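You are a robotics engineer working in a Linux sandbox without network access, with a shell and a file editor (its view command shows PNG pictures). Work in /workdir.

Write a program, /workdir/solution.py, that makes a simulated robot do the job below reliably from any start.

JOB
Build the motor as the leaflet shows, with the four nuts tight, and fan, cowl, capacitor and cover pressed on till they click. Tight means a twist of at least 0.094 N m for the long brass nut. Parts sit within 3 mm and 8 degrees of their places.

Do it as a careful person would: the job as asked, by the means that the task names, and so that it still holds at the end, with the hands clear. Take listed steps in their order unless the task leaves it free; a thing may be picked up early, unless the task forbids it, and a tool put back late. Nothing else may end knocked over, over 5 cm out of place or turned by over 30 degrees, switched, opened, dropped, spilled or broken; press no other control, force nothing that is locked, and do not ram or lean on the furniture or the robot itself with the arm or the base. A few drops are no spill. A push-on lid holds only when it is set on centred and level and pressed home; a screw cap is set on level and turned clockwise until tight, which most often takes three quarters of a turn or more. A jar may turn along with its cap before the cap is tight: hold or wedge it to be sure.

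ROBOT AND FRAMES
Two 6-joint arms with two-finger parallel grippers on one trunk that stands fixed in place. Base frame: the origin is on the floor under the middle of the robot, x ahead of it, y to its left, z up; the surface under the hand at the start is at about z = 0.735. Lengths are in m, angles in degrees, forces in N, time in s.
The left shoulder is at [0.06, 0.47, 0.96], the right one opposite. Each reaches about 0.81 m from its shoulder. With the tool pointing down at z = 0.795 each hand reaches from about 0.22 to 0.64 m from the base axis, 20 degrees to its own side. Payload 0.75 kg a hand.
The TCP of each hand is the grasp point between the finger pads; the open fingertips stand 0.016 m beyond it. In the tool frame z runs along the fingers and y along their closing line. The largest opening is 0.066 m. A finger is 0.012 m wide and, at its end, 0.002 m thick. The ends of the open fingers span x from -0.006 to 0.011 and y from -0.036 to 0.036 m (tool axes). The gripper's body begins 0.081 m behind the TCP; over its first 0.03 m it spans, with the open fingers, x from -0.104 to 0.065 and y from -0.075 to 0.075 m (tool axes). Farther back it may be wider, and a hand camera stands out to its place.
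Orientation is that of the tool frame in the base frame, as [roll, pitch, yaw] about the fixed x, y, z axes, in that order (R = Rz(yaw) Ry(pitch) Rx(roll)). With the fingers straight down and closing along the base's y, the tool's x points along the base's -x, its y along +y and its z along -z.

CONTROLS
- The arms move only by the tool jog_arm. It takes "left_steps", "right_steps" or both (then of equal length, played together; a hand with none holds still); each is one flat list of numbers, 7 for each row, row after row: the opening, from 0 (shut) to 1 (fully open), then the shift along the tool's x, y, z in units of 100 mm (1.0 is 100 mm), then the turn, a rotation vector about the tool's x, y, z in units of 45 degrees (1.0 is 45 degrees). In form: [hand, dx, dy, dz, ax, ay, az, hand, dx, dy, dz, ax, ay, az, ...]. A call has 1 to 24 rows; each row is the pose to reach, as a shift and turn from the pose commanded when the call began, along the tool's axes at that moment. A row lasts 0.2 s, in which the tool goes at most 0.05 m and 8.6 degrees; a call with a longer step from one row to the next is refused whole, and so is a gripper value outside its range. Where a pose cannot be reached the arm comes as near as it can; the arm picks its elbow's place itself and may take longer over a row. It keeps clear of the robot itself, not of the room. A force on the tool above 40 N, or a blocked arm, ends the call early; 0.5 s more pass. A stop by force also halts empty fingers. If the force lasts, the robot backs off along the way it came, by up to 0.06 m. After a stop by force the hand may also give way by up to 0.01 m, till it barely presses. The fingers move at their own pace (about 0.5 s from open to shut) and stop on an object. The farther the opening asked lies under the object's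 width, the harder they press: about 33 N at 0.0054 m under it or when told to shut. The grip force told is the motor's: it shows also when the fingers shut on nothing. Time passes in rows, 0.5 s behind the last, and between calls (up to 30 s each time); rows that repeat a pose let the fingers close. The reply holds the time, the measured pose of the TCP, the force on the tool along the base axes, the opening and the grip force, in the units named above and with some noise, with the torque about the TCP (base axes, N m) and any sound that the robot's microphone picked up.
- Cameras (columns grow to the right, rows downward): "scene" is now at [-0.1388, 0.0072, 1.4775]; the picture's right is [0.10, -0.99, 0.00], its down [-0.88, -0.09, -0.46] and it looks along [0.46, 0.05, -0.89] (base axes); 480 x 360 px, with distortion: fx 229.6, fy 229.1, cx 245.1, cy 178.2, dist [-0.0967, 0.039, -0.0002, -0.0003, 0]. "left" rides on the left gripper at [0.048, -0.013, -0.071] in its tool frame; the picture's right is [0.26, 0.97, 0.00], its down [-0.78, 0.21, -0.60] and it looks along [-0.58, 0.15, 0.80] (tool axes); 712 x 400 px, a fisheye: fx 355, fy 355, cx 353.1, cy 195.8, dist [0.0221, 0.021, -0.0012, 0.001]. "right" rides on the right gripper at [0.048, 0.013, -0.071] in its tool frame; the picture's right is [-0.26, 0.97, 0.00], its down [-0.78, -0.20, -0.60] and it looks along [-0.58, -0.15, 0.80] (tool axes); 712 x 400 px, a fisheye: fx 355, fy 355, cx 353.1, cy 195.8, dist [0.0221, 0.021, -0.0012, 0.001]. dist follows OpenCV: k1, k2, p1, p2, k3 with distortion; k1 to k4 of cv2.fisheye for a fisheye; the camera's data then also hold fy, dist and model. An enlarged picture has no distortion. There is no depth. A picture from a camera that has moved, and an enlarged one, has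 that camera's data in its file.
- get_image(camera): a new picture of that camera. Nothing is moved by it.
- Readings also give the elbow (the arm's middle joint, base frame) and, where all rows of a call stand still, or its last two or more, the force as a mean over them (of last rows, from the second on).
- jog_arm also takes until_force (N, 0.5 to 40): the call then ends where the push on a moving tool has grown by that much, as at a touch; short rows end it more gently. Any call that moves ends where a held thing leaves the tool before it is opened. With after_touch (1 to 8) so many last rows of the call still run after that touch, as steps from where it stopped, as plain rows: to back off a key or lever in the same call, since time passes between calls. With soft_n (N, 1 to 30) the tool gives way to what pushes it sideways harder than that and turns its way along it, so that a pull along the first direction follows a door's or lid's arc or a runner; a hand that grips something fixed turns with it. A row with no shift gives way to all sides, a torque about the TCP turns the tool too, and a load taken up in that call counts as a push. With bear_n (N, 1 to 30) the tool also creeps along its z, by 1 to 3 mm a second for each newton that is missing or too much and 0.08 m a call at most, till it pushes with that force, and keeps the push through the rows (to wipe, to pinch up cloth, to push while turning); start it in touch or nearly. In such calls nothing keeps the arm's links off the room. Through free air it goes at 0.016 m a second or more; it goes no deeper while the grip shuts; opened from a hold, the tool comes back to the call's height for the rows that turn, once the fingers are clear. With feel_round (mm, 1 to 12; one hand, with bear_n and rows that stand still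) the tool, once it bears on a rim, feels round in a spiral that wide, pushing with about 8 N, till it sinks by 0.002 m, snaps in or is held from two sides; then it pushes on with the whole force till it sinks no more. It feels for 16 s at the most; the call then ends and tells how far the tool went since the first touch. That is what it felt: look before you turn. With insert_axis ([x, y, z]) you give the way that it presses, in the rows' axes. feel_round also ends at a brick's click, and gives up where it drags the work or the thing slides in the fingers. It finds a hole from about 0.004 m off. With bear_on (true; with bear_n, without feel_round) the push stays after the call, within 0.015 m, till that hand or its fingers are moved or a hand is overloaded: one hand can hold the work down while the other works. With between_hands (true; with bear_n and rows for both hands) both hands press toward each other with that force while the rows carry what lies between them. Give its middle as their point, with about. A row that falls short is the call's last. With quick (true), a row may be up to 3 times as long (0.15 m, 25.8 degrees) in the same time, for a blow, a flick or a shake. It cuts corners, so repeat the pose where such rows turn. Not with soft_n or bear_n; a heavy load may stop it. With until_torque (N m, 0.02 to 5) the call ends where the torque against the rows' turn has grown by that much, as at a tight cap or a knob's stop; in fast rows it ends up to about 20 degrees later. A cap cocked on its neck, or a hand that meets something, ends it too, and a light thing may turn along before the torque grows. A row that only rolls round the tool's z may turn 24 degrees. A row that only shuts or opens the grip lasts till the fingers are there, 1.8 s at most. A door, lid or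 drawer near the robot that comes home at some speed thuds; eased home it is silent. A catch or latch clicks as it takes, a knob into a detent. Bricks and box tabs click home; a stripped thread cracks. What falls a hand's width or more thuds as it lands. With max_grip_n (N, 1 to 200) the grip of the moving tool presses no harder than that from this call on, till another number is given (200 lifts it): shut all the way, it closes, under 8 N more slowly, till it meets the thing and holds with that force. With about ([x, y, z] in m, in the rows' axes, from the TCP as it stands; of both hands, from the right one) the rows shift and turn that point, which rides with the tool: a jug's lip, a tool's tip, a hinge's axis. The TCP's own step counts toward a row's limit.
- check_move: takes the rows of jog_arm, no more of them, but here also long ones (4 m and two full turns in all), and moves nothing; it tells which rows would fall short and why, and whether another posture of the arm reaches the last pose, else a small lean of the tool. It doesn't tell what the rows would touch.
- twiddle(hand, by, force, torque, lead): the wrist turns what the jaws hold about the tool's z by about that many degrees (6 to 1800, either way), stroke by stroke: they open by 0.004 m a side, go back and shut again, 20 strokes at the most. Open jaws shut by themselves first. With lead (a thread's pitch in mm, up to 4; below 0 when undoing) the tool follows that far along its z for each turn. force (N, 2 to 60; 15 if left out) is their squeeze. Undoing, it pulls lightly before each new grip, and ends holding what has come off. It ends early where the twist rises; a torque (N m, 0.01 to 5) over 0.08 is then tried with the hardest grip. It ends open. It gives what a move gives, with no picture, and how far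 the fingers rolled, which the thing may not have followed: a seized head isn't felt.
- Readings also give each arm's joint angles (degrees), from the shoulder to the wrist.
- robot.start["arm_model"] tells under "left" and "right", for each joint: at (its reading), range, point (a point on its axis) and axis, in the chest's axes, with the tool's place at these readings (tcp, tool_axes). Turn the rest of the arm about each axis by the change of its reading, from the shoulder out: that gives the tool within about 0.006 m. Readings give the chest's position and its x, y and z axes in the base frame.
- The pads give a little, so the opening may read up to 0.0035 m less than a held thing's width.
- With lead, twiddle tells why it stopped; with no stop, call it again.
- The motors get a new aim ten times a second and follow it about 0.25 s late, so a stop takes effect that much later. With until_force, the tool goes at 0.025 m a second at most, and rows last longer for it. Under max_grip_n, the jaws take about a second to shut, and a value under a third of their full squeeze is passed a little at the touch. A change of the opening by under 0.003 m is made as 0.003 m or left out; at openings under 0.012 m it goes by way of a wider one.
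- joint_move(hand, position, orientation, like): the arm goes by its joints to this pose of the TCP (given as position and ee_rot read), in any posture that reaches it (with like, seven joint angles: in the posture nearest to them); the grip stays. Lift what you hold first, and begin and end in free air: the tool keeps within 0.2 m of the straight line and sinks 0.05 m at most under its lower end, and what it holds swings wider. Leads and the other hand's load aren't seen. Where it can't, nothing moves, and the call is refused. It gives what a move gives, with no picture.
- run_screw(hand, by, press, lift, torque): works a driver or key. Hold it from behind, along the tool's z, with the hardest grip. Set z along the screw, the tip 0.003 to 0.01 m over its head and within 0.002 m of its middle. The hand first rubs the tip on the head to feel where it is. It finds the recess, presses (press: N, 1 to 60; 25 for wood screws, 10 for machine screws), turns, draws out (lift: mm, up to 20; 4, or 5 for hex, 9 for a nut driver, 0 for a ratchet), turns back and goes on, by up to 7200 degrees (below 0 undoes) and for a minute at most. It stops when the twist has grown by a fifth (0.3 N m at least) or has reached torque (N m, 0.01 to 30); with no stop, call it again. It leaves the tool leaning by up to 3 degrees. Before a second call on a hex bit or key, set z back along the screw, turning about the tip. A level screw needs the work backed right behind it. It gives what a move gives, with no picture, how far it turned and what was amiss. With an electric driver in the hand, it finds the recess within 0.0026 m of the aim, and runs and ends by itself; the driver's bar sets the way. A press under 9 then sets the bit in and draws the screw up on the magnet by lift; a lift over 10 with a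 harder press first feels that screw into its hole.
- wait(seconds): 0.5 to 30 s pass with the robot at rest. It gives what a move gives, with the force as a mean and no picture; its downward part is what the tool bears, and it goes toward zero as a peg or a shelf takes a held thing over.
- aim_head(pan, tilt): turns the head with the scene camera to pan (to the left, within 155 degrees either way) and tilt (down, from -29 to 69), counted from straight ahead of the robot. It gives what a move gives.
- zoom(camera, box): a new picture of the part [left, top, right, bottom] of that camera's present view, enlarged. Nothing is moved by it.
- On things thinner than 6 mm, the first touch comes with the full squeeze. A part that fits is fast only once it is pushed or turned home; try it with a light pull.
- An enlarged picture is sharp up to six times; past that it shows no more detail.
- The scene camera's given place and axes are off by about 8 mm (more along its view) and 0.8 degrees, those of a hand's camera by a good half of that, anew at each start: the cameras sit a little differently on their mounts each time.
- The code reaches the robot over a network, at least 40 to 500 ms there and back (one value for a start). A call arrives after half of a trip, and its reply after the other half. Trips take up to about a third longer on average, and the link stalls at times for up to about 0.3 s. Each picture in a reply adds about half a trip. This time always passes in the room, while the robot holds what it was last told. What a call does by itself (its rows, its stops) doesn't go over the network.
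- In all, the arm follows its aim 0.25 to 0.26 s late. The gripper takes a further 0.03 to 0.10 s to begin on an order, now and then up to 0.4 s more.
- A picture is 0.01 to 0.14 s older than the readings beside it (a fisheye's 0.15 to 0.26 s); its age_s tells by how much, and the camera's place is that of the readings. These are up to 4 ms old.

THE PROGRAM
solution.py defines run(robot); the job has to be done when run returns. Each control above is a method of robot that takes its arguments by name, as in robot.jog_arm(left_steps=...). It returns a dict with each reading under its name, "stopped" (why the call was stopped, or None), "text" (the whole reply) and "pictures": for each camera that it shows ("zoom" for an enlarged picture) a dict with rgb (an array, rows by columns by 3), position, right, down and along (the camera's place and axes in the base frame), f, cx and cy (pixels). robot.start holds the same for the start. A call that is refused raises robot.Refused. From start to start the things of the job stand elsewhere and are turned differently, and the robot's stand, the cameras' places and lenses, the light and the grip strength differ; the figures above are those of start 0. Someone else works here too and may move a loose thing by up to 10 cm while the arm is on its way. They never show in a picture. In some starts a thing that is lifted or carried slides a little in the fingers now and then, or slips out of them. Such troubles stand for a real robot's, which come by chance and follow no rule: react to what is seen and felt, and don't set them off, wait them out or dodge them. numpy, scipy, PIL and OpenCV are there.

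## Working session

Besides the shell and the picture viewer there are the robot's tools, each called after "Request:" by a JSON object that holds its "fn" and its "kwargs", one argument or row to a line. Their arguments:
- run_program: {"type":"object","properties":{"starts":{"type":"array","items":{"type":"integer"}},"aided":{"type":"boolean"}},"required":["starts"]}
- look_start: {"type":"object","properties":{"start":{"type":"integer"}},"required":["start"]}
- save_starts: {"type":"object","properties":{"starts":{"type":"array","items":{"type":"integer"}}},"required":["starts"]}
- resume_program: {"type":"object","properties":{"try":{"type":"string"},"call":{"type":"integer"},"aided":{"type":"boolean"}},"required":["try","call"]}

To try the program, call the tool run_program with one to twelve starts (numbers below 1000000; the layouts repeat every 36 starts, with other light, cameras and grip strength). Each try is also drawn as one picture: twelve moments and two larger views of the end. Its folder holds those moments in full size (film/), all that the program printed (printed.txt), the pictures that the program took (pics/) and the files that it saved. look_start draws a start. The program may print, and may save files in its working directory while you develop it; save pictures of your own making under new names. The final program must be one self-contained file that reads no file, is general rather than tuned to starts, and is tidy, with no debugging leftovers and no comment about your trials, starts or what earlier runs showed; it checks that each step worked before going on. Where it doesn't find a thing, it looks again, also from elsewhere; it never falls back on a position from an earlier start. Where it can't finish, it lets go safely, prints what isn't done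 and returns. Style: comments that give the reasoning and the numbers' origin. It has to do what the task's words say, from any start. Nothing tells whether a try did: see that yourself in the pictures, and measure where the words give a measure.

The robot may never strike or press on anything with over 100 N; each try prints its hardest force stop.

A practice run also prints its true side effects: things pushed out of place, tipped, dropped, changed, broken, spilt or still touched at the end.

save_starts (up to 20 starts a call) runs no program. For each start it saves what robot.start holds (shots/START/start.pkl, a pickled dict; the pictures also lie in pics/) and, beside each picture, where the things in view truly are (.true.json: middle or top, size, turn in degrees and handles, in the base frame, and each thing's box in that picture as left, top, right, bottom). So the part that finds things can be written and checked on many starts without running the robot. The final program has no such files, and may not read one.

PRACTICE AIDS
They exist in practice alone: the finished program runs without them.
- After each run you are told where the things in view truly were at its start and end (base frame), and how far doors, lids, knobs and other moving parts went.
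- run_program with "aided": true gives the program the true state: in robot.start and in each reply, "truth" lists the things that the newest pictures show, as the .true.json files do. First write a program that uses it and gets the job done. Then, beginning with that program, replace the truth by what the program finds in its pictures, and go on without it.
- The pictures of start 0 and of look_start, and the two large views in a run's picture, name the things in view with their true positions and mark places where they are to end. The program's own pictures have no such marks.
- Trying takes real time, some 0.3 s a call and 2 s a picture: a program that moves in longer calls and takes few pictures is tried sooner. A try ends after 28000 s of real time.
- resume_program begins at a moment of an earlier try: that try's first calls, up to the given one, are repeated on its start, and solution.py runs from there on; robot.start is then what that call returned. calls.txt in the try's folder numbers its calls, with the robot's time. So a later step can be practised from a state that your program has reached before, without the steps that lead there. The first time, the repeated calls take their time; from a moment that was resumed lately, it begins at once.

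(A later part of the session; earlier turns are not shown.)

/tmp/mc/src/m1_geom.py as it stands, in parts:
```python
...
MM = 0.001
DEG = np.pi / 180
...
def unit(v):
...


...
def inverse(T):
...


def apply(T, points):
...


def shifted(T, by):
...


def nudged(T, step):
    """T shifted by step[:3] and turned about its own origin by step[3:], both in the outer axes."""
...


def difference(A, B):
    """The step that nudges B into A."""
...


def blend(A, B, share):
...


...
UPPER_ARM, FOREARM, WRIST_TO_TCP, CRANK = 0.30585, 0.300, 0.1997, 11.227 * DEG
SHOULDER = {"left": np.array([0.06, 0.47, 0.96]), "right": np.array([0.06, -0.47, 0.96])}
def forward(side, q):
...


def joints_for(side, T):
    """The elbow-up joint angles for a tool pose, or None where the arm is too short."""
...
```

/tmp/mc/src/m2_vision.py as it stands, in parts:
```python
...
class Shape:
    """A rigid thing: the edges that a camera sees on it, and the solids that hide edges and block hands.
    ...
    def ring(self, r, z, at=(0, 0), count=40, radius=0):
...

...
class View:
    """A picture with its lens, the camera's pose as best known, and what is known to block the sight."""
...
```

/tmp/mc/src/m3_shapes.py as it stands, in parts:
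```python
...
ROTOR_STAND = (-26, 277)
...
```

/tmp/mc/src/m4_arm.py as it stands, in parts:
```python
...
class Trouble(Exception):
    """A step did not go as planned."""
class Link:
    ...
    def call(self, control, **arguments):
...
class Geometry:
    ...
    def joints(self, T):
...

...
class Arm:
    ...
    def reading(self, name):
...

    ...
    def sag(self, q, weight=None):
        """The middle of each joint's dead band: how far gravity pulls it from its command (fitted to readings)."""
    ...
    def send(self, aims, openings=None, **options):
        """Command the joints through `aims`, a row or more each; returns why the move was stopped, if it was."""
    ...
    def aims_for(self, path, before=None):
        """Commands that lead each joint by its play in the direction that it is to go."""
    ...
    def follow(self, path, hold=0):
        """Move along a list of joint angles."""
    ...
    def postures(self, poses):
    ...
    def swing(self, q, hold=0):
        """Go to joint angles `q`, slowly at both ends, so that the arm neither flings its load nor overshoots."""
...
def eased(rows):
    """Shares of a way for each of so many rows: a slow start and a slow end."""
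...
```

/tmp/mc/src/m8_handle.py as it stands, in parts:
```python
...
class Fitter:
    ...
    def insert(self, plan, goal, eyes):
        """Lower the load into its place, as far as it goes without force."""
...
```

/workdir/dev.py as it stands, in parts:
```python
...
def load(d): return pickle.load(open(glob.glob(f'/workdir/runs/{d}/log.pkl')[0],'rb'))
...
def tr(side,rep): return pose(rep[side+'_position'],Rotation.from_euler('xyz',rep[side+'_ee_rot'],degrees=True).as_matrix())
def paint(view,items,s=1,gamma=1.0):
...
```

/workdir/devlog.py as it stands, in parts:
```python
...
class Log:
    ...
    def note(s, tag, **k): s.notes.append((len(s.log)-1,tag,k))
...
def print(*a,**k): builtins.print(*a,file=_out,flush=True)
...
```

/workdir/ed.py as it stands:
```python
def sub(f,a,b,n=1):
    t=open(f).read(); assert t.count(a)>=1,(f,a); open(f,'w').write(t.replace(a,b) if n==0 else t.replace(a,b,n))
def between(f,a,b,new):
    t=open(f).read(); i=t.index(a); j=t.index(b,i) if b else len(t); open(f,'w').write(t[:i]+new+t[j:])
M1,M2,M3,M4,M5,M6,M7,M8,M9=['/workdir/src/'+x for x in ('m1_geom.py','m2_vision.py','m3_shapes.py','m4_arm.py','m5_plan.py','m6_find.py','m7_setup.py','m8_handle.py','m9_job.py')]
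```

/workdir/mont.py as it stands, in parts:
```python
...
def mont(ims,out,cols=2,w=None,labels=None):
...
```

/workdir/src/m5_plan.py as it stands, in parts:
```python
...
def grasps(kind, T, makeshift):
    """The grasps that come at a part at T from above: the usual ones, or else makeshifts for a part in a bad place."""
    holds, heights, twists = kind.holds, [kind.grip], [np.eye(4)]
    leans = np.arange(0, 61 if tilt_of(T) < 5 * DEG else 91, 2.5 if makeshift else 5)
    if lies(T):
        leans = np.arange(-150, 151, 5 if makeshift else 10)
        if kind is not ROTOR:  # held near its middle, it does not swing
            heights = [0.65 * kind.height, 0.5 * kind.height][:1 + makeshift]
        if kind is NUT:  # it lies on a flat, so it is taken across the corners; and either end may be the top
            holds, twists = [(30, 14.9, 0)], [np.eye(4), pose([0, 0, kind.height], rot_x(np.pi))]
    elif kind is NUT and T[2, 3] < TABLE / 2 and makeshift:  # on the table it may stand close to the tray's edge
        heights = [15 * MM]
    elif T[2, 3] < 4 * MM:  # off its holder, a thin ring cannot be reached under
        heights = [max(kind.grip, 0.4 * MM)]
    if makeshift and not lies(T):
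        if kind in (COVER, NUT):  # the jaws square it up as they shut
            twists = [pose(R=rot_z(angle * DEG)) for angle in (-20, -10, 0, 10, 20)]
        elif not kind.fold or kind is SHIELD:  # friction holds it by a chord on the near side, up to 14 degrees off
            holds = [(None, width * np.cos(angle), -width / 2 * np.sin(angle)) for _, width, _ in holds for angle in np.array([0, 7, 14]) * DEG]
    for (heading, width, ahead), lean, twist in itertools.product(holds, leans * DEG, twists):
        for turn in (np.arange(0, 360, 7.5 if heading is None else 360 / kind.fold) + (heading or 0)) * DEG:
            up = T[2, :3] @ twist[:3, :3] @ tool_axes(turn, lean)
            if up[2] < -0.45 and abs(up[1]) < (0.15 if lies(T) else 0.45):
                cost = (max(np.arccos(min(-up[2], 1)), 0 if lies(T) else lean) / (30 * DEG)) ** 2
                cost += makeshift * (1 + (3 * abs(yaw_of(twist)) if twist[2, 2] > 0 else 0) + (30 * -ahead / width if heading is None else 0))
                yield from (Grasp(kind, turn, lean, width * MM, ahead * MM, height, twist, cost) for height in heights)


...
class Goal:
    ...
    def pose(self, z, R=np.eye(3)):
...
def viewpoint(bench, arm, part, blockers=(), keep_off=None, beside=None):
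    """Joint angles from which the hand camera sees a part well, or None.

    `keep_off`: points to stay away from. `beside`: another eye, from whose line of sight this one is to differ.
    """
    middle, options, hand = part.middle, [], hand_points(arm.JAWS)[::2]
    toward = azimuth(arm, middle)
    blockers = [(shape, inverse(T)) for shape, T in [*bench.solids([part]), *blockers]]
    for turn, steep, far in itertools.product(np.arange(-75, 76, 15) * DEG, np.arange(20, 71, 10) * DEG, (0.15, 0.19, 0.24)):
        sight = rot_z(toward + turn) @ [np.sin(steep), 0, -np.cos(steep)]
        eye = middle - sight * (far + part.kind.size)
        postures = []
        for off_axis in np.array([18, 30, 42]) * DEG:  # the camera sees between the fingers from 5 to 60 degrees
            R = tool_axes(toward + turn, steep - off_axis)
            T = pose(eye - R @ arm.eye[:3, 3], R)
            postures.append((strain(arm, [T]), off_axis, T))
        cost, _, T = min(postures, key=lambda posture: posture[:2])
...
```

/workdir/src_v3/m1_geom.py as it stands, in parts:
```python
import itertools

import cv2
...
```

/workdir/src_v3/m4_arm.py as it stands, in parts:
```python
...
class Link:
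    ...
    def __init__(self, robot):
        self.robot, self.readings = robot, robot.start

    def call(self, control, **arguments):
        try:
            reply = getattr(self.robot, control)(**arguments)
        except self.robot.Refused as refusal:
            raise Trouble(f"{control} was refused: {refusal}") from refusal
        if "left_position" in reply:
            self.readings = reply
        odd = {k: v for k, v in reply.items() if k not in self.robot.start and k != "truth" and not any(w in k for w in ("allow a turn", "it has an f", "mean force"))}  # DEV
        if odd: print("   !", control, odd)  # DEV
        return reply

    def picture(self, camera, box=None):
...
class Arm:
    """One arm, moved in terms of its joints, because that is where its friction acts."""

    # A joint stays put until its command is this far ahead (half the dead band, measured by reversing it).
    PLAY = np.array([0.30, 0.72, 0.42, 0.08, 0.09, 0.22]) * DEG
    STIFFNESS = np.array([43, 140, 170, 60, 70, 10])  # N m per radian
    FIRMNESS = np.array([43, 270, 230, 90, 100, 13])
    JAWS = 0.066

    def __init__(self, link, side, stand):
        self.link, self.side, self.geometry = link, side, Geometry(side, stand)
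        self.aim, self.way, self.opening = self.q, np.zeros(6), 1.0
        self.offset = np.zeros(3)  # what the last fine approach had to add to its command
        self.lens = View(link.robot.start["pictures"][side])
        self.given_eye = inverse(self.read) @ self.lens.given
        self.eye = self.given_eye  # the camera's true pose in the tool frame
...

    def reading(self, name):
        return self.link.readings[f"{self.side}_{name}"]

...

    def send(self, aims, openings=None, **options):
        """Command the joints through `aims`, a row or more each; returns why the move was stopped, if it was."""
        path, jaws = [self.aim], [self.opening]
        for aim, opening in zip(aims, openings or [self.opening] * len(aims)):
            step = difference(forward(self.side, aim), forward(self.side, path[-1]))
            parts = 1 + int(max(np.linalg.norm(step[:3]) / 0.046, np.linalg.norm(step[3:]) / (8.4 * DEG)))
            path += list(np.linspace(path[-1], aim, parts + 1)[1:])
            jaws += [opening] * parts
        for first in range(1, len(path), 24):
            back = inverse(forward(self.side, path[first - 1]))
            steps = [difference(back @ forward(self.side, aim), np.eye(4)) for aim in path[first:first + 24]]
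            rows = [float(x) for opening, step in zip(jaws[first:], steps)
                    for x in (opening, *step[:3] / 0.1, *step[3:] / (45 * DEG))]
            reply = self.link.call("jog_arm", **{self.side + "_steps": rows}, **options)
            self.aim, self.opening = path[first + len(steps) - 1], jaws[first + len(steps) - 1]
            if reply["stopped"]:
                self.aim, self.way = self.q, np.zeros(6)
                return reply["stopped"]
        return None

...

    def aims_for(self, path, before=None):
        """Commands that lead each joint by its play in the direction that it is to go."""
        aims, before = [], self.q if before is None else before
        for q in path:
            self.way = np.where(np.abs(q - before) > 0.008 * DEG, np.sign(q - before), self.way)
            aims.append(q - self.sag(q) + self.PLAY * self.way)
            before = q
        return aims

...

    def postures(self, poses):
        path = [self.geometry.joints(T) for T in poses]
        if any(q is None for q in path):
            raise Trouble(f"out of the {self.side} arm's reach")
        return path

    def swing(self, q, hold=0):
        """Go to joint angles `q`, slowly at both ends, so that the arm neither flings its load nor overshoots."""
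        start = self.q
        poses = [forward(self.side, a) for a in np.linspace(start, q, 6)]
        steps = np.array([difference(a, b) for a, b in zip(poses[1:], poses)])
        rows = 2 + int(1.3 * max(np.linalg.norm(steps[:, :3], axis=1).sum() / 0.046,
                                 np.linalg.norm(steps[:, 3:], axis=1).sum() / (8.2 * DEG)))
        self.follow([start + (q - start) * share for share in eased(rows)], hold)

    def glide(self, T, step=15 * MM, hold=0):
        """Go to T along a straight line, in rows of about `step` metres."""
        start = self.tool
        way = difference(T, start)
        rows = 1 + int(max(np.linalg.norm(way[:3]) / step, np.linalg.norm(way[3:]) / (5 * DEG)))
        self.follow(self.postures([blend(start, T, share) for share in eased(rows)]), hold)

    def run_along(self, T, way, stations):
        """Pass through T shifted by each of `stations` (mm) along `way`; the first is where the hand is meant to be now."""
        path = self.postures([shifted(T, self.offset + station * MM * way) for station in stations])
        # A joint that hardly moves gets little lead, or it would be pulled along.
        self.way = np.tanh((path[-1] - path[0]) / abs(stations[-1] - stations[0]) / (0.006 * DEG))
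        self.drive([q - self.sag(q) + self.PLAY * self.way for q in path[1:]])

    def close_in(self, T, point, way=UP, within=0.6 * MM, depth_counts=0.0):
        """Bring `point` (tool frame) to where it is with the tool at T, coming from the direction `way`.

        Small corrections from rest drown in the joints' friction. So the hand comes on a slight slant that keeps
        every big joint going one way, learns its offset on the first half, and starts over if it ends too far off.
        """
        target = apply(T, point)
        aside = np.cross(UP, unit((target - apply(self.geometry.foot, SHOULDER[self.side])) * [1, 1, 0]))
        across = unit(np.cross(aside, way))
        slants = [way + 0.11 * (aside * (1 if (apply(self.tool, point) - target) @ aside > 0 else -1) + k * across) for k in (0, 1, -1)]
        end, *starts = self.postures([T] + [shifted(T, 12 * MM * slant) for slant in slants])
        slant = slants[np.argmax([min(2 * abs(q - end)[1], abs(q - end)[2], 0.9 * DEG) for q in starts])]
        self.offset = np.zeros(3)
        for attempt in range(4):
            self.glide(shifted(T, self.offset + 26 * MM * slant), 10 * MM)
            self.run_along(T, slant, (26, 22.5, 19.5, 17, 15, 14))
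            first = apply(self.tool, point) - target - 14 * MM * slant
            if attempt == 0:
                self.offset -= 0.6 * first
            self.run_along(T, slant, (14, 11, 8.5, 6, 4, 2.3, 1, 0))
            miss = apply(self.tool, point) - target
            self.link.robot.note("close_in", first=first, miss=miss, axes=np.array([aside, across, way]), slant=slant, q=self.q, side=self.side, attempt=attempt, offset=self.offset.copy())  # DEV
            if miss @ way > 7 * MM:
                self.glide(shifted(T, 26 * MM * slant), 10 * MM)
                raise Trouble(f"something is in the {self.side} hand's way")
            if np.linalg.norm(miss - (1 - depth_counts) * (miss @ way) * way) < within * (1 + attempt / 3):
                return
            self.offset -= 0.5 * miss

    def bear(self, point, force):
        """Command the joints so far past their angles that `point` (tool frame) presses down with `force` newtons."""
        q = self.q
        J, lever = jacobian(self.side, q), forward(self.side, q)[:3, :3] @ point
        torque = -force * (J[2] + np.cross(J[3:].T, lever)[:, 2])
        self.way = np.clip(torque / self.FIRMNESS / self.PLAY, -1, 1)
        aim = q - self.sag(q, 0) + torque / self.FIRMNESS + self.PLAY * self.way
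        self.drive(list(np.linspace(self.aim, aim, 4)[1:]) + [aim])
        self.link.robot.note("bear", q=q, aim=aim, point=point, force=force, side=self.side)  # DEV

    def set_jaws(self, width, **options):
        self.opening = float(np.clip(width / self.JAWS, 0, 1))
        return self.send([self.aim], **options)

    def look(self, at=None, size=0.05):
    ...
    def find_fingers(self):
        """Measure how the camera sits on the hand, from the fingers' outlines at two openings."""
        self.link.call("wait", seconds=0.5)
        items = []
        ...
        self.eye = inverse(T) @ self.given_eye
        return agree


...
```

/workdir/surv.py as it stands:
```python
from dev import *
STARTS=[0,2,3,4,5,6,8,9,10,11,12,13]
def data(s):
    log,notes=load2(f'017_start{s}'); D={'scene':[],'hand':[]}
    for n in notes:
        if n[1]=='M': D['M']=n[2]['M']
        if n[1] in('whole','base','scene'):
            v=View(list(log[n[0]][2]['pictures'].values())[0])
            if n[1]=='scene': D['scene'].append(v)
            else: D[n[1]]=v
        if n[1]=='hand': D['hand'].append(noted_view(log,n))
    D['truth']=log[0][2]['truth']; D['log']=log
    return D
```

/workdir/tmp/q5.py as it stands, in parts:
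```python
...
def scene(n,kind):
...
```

```bash
cd /workdir; cat > tmp/st.py <<'E'
import sys; sys.path.insert(0,'/workdir')
from dev import *
class FA(Arm):
    def __init__(s,side): s.side=side; s.load=None
log,notes=load('016_start7')
for i,(m,k,r) in enumerate(log):
    if r.get('stopped'):
        side='right'; A=FA(side); print(i,r['stopped']); print(r['text'][:300])
        aim=joints_for(side,tr(side,r)); C=forward(side,aim)
        for m2,k2,r2 in log[i+1:i+14]:
            if m2=='jog_arm' and side+'_steps' in k2:
                row=np.array(k2[side+'_steps'][-7:]); C=C@nudged(np.eye(4),np.r_[row[1:4]*.1,row[4:]*45*DEG])
            if side+'_position' in r2:
                q=joints_for(side,tr(side,r2)); a=joints_for(side,C); print(m2,r2['time_s'],np.degrees(q-a-A.sag(q)),r2[side+'_contact_force'])
E
python3 tmp/st.py
```

```text
515 stopped in row 4 (right hand): the held thing left the tool; the commanded pose is now the measured one
time_s: 988.7
left_position: [0.5599, 0.0689, 1.0079]
left_ee_rot: [-178.1, 51.9, 90.9]
left_contact_force: [-3.1, 0.0, -1.1]
left_ft_torque: [-0.04, -0.04, 0.0]
left_gripper_width: 0.0656
left_finger_force: 0.2
left_joint angles: [25.8, 47.0, 0.0, 41.0, 48.8, 72.4, -71.4]
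left_elbow: [0.2941, 0.357
wait 990.1 [-0.02 -1.39 -0.51 -0.08 -0.35 -0.09] [1.1, 0.5, 1.4]
jog_arm 995.2 [-0.02 -1.43 -0.37 -0.08 -0.44 -0.1 ] [-0.1, 0.6, 0.0]
jog_arm 996.9 [-0.23 -0.21  0.12 -0.21 -0.97  0.31] [0.5, 0.3, -2.0]
jog_arm 1001.4 [-1.03 -0.79  0.28  1.39 -1.33 -1.35] [1.9, 0.0, 2.0]
jog_arm 1002.9 [-1.07 -0.93  0.46  1.39 -1.27 -1.4 ] [2.8, 0.7, 1.6]
aim_head 1004.4 [-1.1  -0.95  0.5   1.39 -1.29 -1.42] [2.0, -0.6, 1.3]
```

```bash
cd /workdir; python3 showv.py 016_start10 4 400 | tail -c 400; RAW=1 python3 showv.py 016_start10 4 400 575-640; tail -8 runs/016_start10/printed.txt; cat runs/016_start10/calls.txt | tail -62 | cut -c1-110 | head -5
```

```text
'), (464, 'slin'), (471, 'slin'), (472, 'slin'), (478, 'slin'), (479, 'slin'), (483, 'slin'), (484, 'slin'), (490, 'slin'), (491, 'slin'), (499, 'fan'), (511, 'fan'), (512, 'fan'), (525, 'fan'), (526, 'fan'), (538, 'fan'), (539, 'fan'), (555, 'fan'), (556, 'fan'), (563, 'cowl'), (578, 'cowl'), (579, 'cowl'), (589, 'cowl'), (590, 'cowl'), (605, 'cowl'), (606, 'cowl'), (626, 'cowl'), (627, 'cowl')]
14 slinger ring left lean 20 heading -45 cost 0.7 t 820
TROUBLE the slinger ring does not go in
15 fan right lean 35 heading 52 cost 2.2 t 948
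  => gap None
16 cowl right lean 40 heading 53 cost 2.6 t 1042
  => gap None
no capacitor
calls 635 real 2437 cpu 57
573 1072.0 s jog_arm
574 1074.5 s jog_arm
575 1076.0 s jog_arm
576 1080.2 s jog_arm
577 1081.4 s wait
```

View /workdir/tmp/m.png

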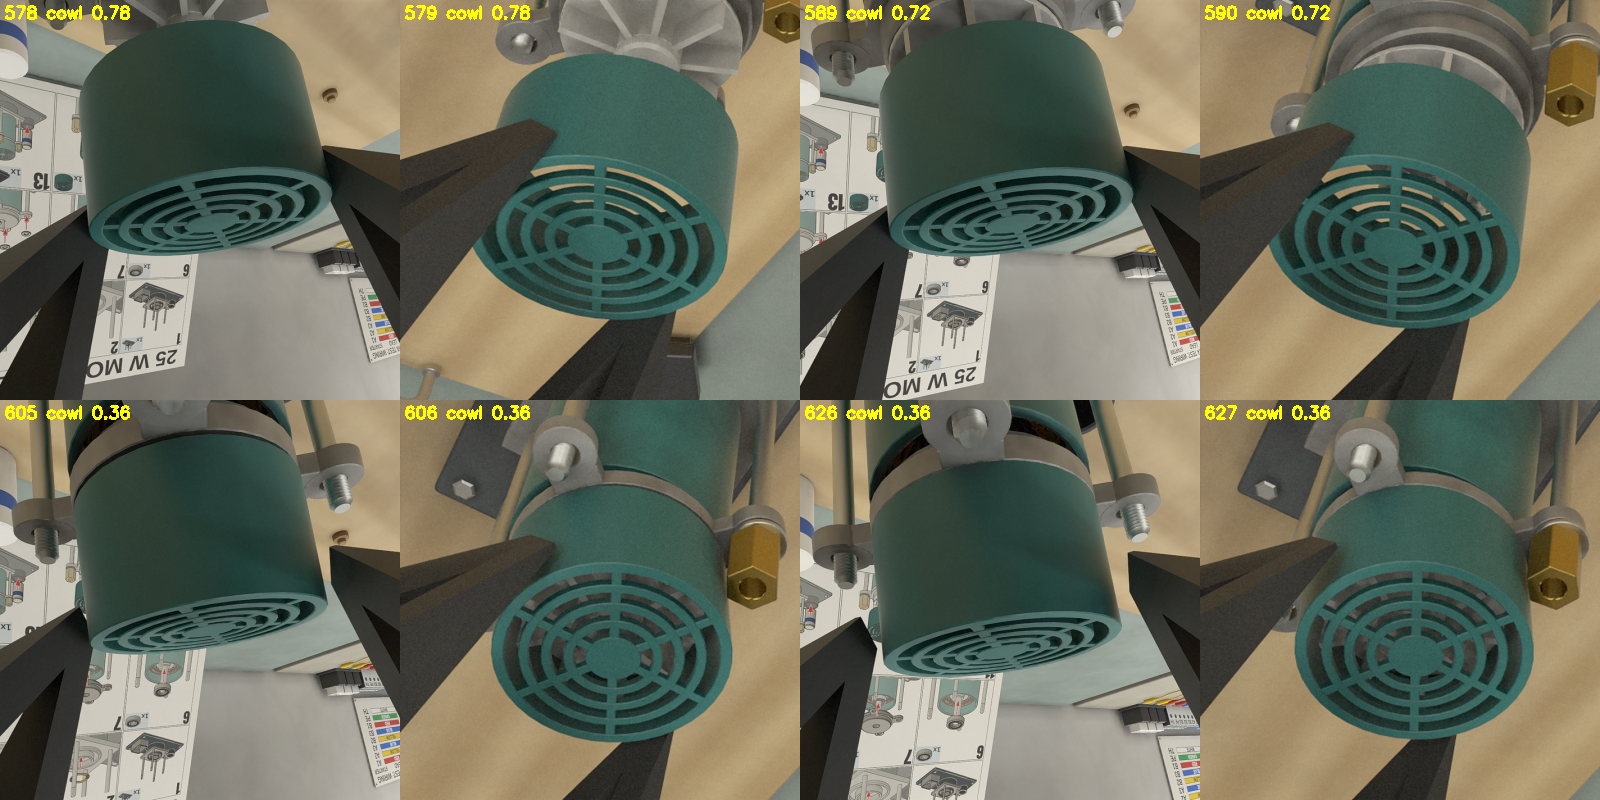

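```bash
cd /workdir; cat > tmp/odd.py <<'E'
import sys,glob,pickle,re,collections
C=collections.Counter(); ex={}
for f in glob.glob('/workdir/runs/*/log.pkl'):
    try: L=pickle.load(open(f,'rb'))
    except Exception as e: continue
    log=L[0] if isinstance(L,tuple) else L
    base=set(log[0][2])
    for m,k,r in log[1:]:
        for line in r.get('text','').split('\n'):
            key=line.split(':')[0]
            if key not in base:
                g=re.sub(r'[-\d.]+','#',line)[:150]; C[g]+=1; ex[g]=(f.split('/')[-2],m,line[:260])
for g,n in C.most_common(40): print(n,ex[g])
E
python3 tmp/odd.py; python3 - <<'E'
import pickle
s=pickle.load(open('/workdir/shots/0/start.pkl','rb'))
print([(j['range']) for j in s['arm_model']['left']['joints']] if 'joints' in s['arm_model']['left'] else s['arm_model']['left'])
E
```

```text
3482 ('016_start19', 'jog_arm', "left joints allow a turn about the tool's z of: [200.0, -150.0]")
2000 ('016_start19', 'wait', 'left_mean force: [0.38, -0.41, 1.24]')
2000 ('016_start19', 'wait', 'right_mean force: [-2.59, -1.53, -0.14]')
1944 ('016_start19', 'jog_arm', "right joints allow a turn about the tool's z of: [250.0, -90.0]")
1502 ('016_start19', 'zoom', '5.73 times; it has an f, cx and cy of its own')
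137 ('005_start0', 'get_image', 'taken')
37 ('011_start0', 'jog_arm', 'stops so far: 4')
20 ('006_start0', 'check_move', 'every row is in reach')
6 ('016_start0', 'jog_arm', 'heard: snap')
5 ('016_start7', 'jog_arm', 'heard: thud')
5 ('011_start0', 'jog_arm', 'stopped in row 7 (left hand): the arm was blocked; the commanded pose is now the measured one')
3 ('005_start0', 'jog_arm', 'right hand out of reach, approached as far as the arm can: row 2 (row 2: joint 5 at its end (1 is at the shoulder); short by 0.013 m and 8.0 degrees)')
2 ('016_start7', 'jog_arm', 'stopped in row 4 (right hand): the held thing left the tool; the commanded pose is now the measured one')
2 ('016_start19', 'jog_arm', 'stopped in row 4 (left hand): the held thing left the tool; the commanded pose is now the measured one')
1 ('016_start10', 'jog_arm', 'heard: pop')
1 ('011_start0', 'jog_arm', 'left hand out of reach, approached as far as the arm can: row 2 (row 2: joint 2 at its end (1 is at the shoulder); short by 0.007 m and 1.0 degrees)')
1 ('014_start0', 'jog_arm', 'stops so far: 1, the hardest at 43 N')
1 ('014_start0', 'jog_arm', 'stopped in row 5 (left hand): the force on the tool passed its limit at 43 N (the readings are from after the stop); the commanded pose is now the measured one')
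{'at': [60.12, 13.62, 0.0, 71.3, 0.06, 96.42, 59.88], 'range': [[-175.0, 175.0], [-104.0, 70.0], [0.0, 0.0], [2.0, 178.0], [-175.0, 175.0], [-105.0, 126.0], [-175.0, 175.0]], 'point': [[0.06, 0.47, -0.048], [0.06, 0.47, 0.0], [0.06, 0.47, 0.0], [0.124, 0.3586, 0.2775], [0.2233, 0.1858, 0.2952], [0.2729, 0.0995, 0.3041], [0.2716, 0.1015, 0.1994]], 'axis': [[0.0, 0.0, -1.0], [0.867, 0.4982, 0.0], [0.0, 0.0, 0.0], [0.867, 0.4982, 0.0], [-0.4963, 0.8636, -0.0885], [0.8671, 0.4981, -0.0011], [0.0126, -0.0198, 0.9997]], 'slides': [False, False, False, False, False, False, False], 'tcp': [0.2705, 0.1034, 0.1044], 'tool_axes': [[-0.9999, 0.0034, 0.0118], [0.0036, 0.9998, 0.0197], [-0.0118, 0.0198, -0.9997]]}
```

```bash
cd /workdir; python3 - <<'E'
import json,glob,numpy as np,pickle
np.set_printoptions(precision=0,suppress=True)
for s in range(20):
    t=json.load(open(glob.glob(f'shots/{s}/pics/*scene.true.json')[0])); t=t if isinstance(t,list) else t.get('things',t)
    M=np.array(t[0]['centre'])+[0.125,-0.16,-0.009]
    print(s,[((np.array(x['centre'])-M)*1000,x['name']) for x in t if 'rotor' in x['name'] or 'stand' in x['name']])
E
python3 - <<'E'
import sys; sys.path.insert(0,'/workdir')
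from surv import *
ims=[]
for s in (0,2,3,4,5,6,8,9):
    D=data(s); v=D['hand'][0]; ims.append(paint(v,[(Shape().ring(19,34.6,ROTOR_STAND),np.eye(4))]))
mont(ims,'tmp/m.png',4,400)
E
```

```text
0 [(array([ 24., 259.,  63.]), 'small rotor')]
1 [(array([ 26., 257.,  63.]), 'small rotor')]
2 [(array([109., 338.,  63.]), 'small rotor')]
3 [(array([-55., 374.,  63.]), 'small rotor')]
4 [(array([ 97., 345.,  63.]), 'small rotor')]
5 [(array([ 96., 371.,  63.]), 'small rotor')]
6 [(array([138., 361.,  63.]), 'small rotor')]
7 [(array([-12., 310.,  63.]), 'small rotor')]
8 [(array([ 15., 305.,  63.]), 'small rotor')]
9 [(array([-94., 354.,  63.]), 'small rotor')]
10 [(array([ 61., 358.,  63.]), 'small rotor')]
11 [(array([-126.,  366.,   63.]), 'small rotor')]
12 [(array([-55., 348.,  63.]), 'small rotor')]
13 [(array([ 31., 308.,  63.]), 'small rotor')]
14 [(array([ 20., 261.,  63.]), 'small rotor')]
15 [(array([-113.,  333.,   63.]), 'small rotor')]
16 [(array([ -3., 370.,  63.]), 'small rotor')]
17 [(array([ 31., 269.,  63.]), 'small rotor')]
18 [(array([138., 291.,  63.]), 'small rotor')]
19 [(array([-112.,  326.,   63.]), 'small rotor')]
```

View /workdir/tmp/m.png

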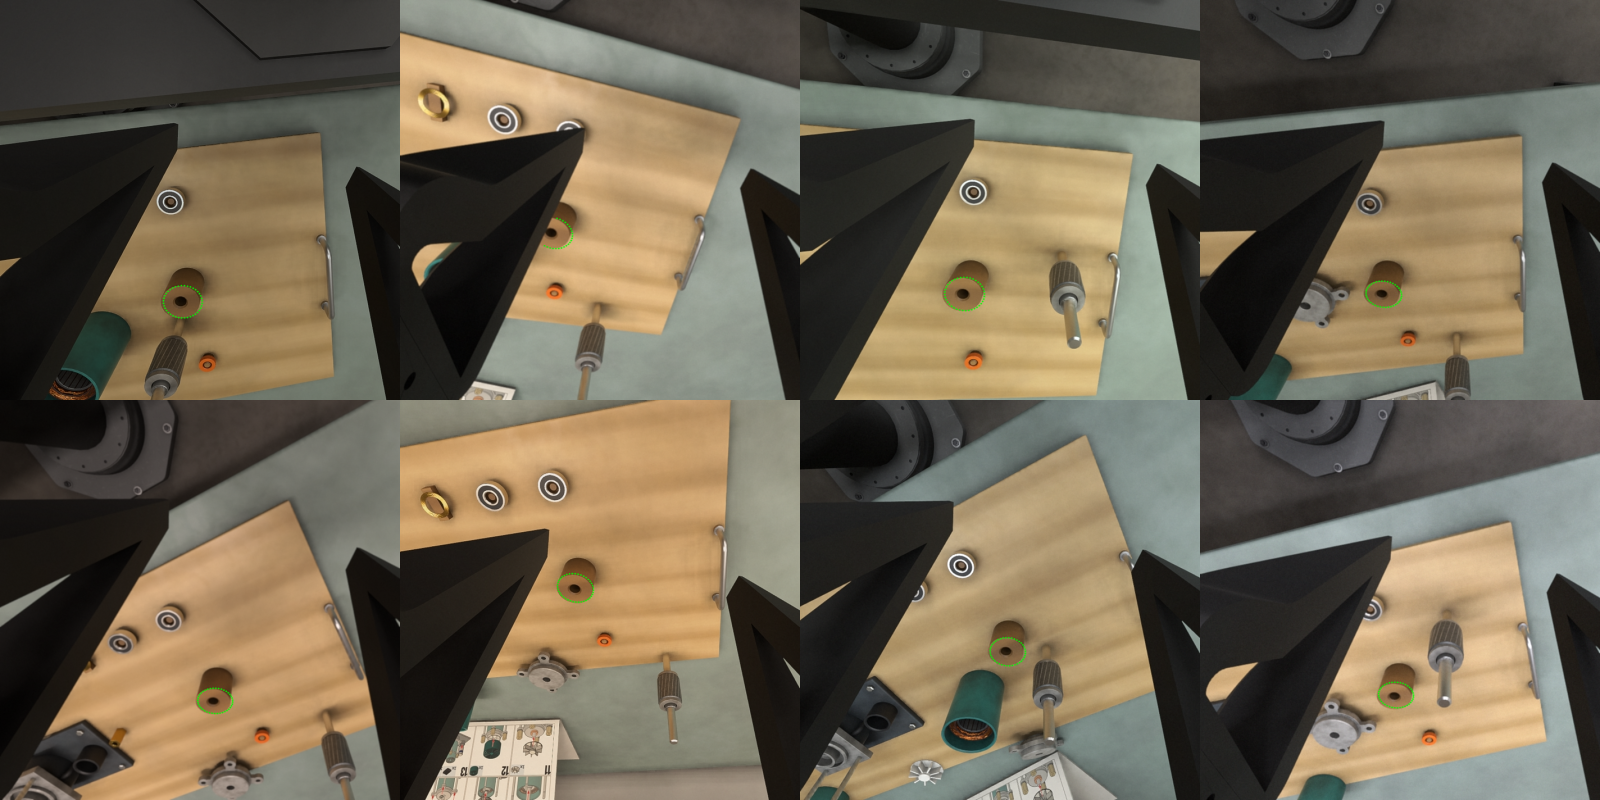

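```bash
cd /workdir; rm -rf src_v4; cp -r src src_v4; cat > tmp/e1.py <<'E'
import sys; sys.path.insert(0,'/workdir')
from ed import *
sub(M1,"import itertools\n","import copy\nimport itertools\nimport re\n")
sub(M4,"""        self.robot, self.readings = robot, robot.start

""","""        self.robot, self.readings = robot, robot.start
        self.clicked = False  # a push fit has been heard to go home, and not to come apart since

""")
between(M4,"        odd = {k: v","        return reply\n","""        heard = reply.get("heard", "")
        self.clicked = "pop" not in heard and (self.clicked or "snap" in heard or "click" in heard)
        odd = {k: v for k, v in reply.items() if k not in self.robot.start and k != "truth" and not any(w in k for w in ("allow a turn", "it has an f", "mean force", "taken"))}  # DEV
        if odd: print("   !", control, odd)  # DEV
""")
between(M4,"    JAWS = 0.066","    def reading(",'''    RANGE = np.array([[-174, -103, 14, -174, 0, -174], [174, 69.9, 177, 174, 125, 174]]) * DEG
    JAWS = 0.066

    def __init__(self, link, side):
        self.link, self.side, self.geometry = link, side, None
        self.aim, self.way, self.opening = self.q, np.zeros(6), 1.0
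        self.in_step = False  # whether `aim` is exactly what the robot was last told
        self.offset = np.zeros(3)  # what the last fine approach had to add to its command
        self.lens = View(link.robot.start["pictures"][side])
        self.given_eye = inverse(self.read) @ self.lens.given
        self.eye = self.given_eye  # the camera's true pose in the tool frame
        self.load, self.held, self.gripped = None, None, 0.0  # the part in the fingers, its pose in the tool frame, its width

''')
between(M4,"    def send(","    def aims_for(",'''    def jump(self, q):
        """Go to joint angles by the robot's own move, after which the command is known exactly."""
        T = forward(self.side, q)
        self.link.call("joint_move", hand=self.side, position=T[:3, 3].tolist(), like=list(self.reading("joint angles")),
                       orientation=Rotation.from_matrix(T[:3, :3]).as_euler("xyz", degrees=True).tolist())
        self.aim, self.in_step = q, True

    def drive(self, aims, openings=None, **options):
        """Command the joints through `aims`, a row or more each."""
        path, jaws = [self.aim], [self.opening]
        for aim, opening in zip(np.clip(aims, *self.RANGE), openings or [self.opening] * len(aims)):
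            step = difference(forward(self.side, aim), forward(self.side, path[-1]))
            parts = 1 + int(max(np.linalg.norm(step[:3]) / 0.046, np.linalg.norm(step[3:]) / (8.4 * DEG)))
            path += list(np.linspace(path[-1], aim, parts + 1)[1:])
            jaws += [opening] * parts
        while len(path) > 1:
            back = inverse(forward(self.side, path[0]))
            steps = [difference(back @ forward(self.side, aim), np.eye(4)) for aim in path[1:25]]
            rows = [float(x) for opening, step in zip(jaws[1:], steps) for x in (opening, *step[:3] / 0.1, *step[3:] / (45 * DEG))]
            reply = self.link.call("jog_arm", **{self.side + "_steps": rows}, **options)
            stop = reply["stopped"]
            if not stop and "out of reach" in reply["text"]:
                self.in_step = False
                stop = "out of reach" if np.abs(self.q - path[len(steps)]).max() > 4 * DEG else None
            if stop:
                # The command is now the pose at the stop, from which the arm has sagged till friction held it.
                sag = self.sag(self.q)
                self.aim, self.way, self.in_step = self.q - sag + np.clip(sag, -self.PLAY, self.PLAY), np.zeros(6), False
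                if "left the tool" not in stop:
                    raise Trouble(f"the {self.side} arm was stopped: {stop}")
                # This is also said of a part that only slid, or that settles after it was let go: the jaws will tell.
                row = min([int(number) for number in re.findall(r"row (\\d+)", stop)] + [len(steps)])
                return self.drive(path[row:], jaws[row:], **options)
            path, jaws = path[len(steps):], jaws[len(steps):]
            self.aim, self.opening = path[0], jaws[0]
            if self.load and self.width < 0.6 * self.gripped - 0.4 * MM:
                self.lose_load()

    def lose_load(self):
        part, self.load = self.load, None
        part.pose = pose((self.tool @ self.held)[:3, 3] * [1, 1, 0])
        raise Trouble(f"the {part.kind.name} has slipped out of the fingers")

''')
between(M4,"    def postures(","    def swing(",'''    def posture(self, T):
        """Joint angles for T; a pose just beyond the arm's reach is drawn in a little."""
        inward = unit(apply(self.geometry.foot, SHOULDER[self.side]) - apply(T, [0, 0, -WRIST_TO_TCP]))
        for nearer in np.arange(0, 13, 2) * MM:
            q = self.geometry.joints(shifted(T, nearer * inward))
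            if q is not None and q[2] > 19 * DEG:
                return q
        raise Trouble(f"out of the {self.side} arm's reach")

''')
sub(M4,"self.follow(self.postures([blend(start, T, share) for share in eased(rows)]), hold)","self.follow([self.posture(blend(start, T, share)) for share in eased(rows)], hold)")
sub(M4,"path = self.postures([shifted(T, self.offset + station * MM * way) for station in stations])","path = [self.posture(shifted(T, self.offset + station * MM * way)) for station in stations]")
sub(M4,"end, *starts = self.postures([T] + [shifted(T, 12 * MM * slant) for slant in slants])","end, starts = self.posture(T), [self.posture(shifted(T, 12 * MM * slant)) for slant in slants]")
sub(M4,"""        self.opening = float(np.clip(width / self.JAWS, 0, 1))
        return self.send([self.aim], **options)
""","""        self.drive([self.aim], [float(np.clip(width / self.JAWS, 0, 1))], **options)
""")
sub(M4,'''        self.link.robot.note("bear", q=q, aim=aim, point=point, force=force, side=self.side)  # DEV\n''','')
sub(M4,'''"""Measure how the camera sits on the hand, from the fingers' outlines at two openings."""''','''"""Measure how the camera sits on the hand, from the fingers' outlines at two openings; returns whether they showed."""''')
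sub(M4,"        return agree\n","        return agree > 0.7\n")
# planner
sub(M5,"up to 14 degrees off","up to 10 degrees off"); sub(M5,"np.array([0, 7, 14]) * DEG","np.array([0, 5, 10]) * DEG")
sub(M5,"(0.15, 0.19, 0.24)","(0.15, 0.19, 0.24, 0.31)")
E
python3 tmp/e1.py; grep -n "def plan_touch" -A14 src/m5_plan.py
```

```text
332:def plan_touch(bench, arms, goal, sweep=0.0):
333-    """The best way to get at the part that has been left at a goal."""
334-    kind, best = goal.kind, Plan(np.inf)
335-    heading, width, ahead = kind.holds[0]
336-    for lean, arm in itertools.product(np.arange(0, 61, 5) * DEG, arms):
337-        grasp = Grasp(kind, (heading or 0) * DEG, lean, width * MM, ahead * MM, kind.grip, cost=(lean / (30 * DEG)) ** 2)
338-        if grasp.cost < best.cost:
339-            plan = plan_placing(bench, arm, goal.part, grasp, goal, sweep)
340-            plan.cost += grasp.cost
341-            best = cheapest([best, plan])
342-    return best
343-
344-
345-def plan_move(bench, arms, part, start, goal, makeshift=False):
346-    """The best way to take a part from the pose `start` to a goal in one go."""
```

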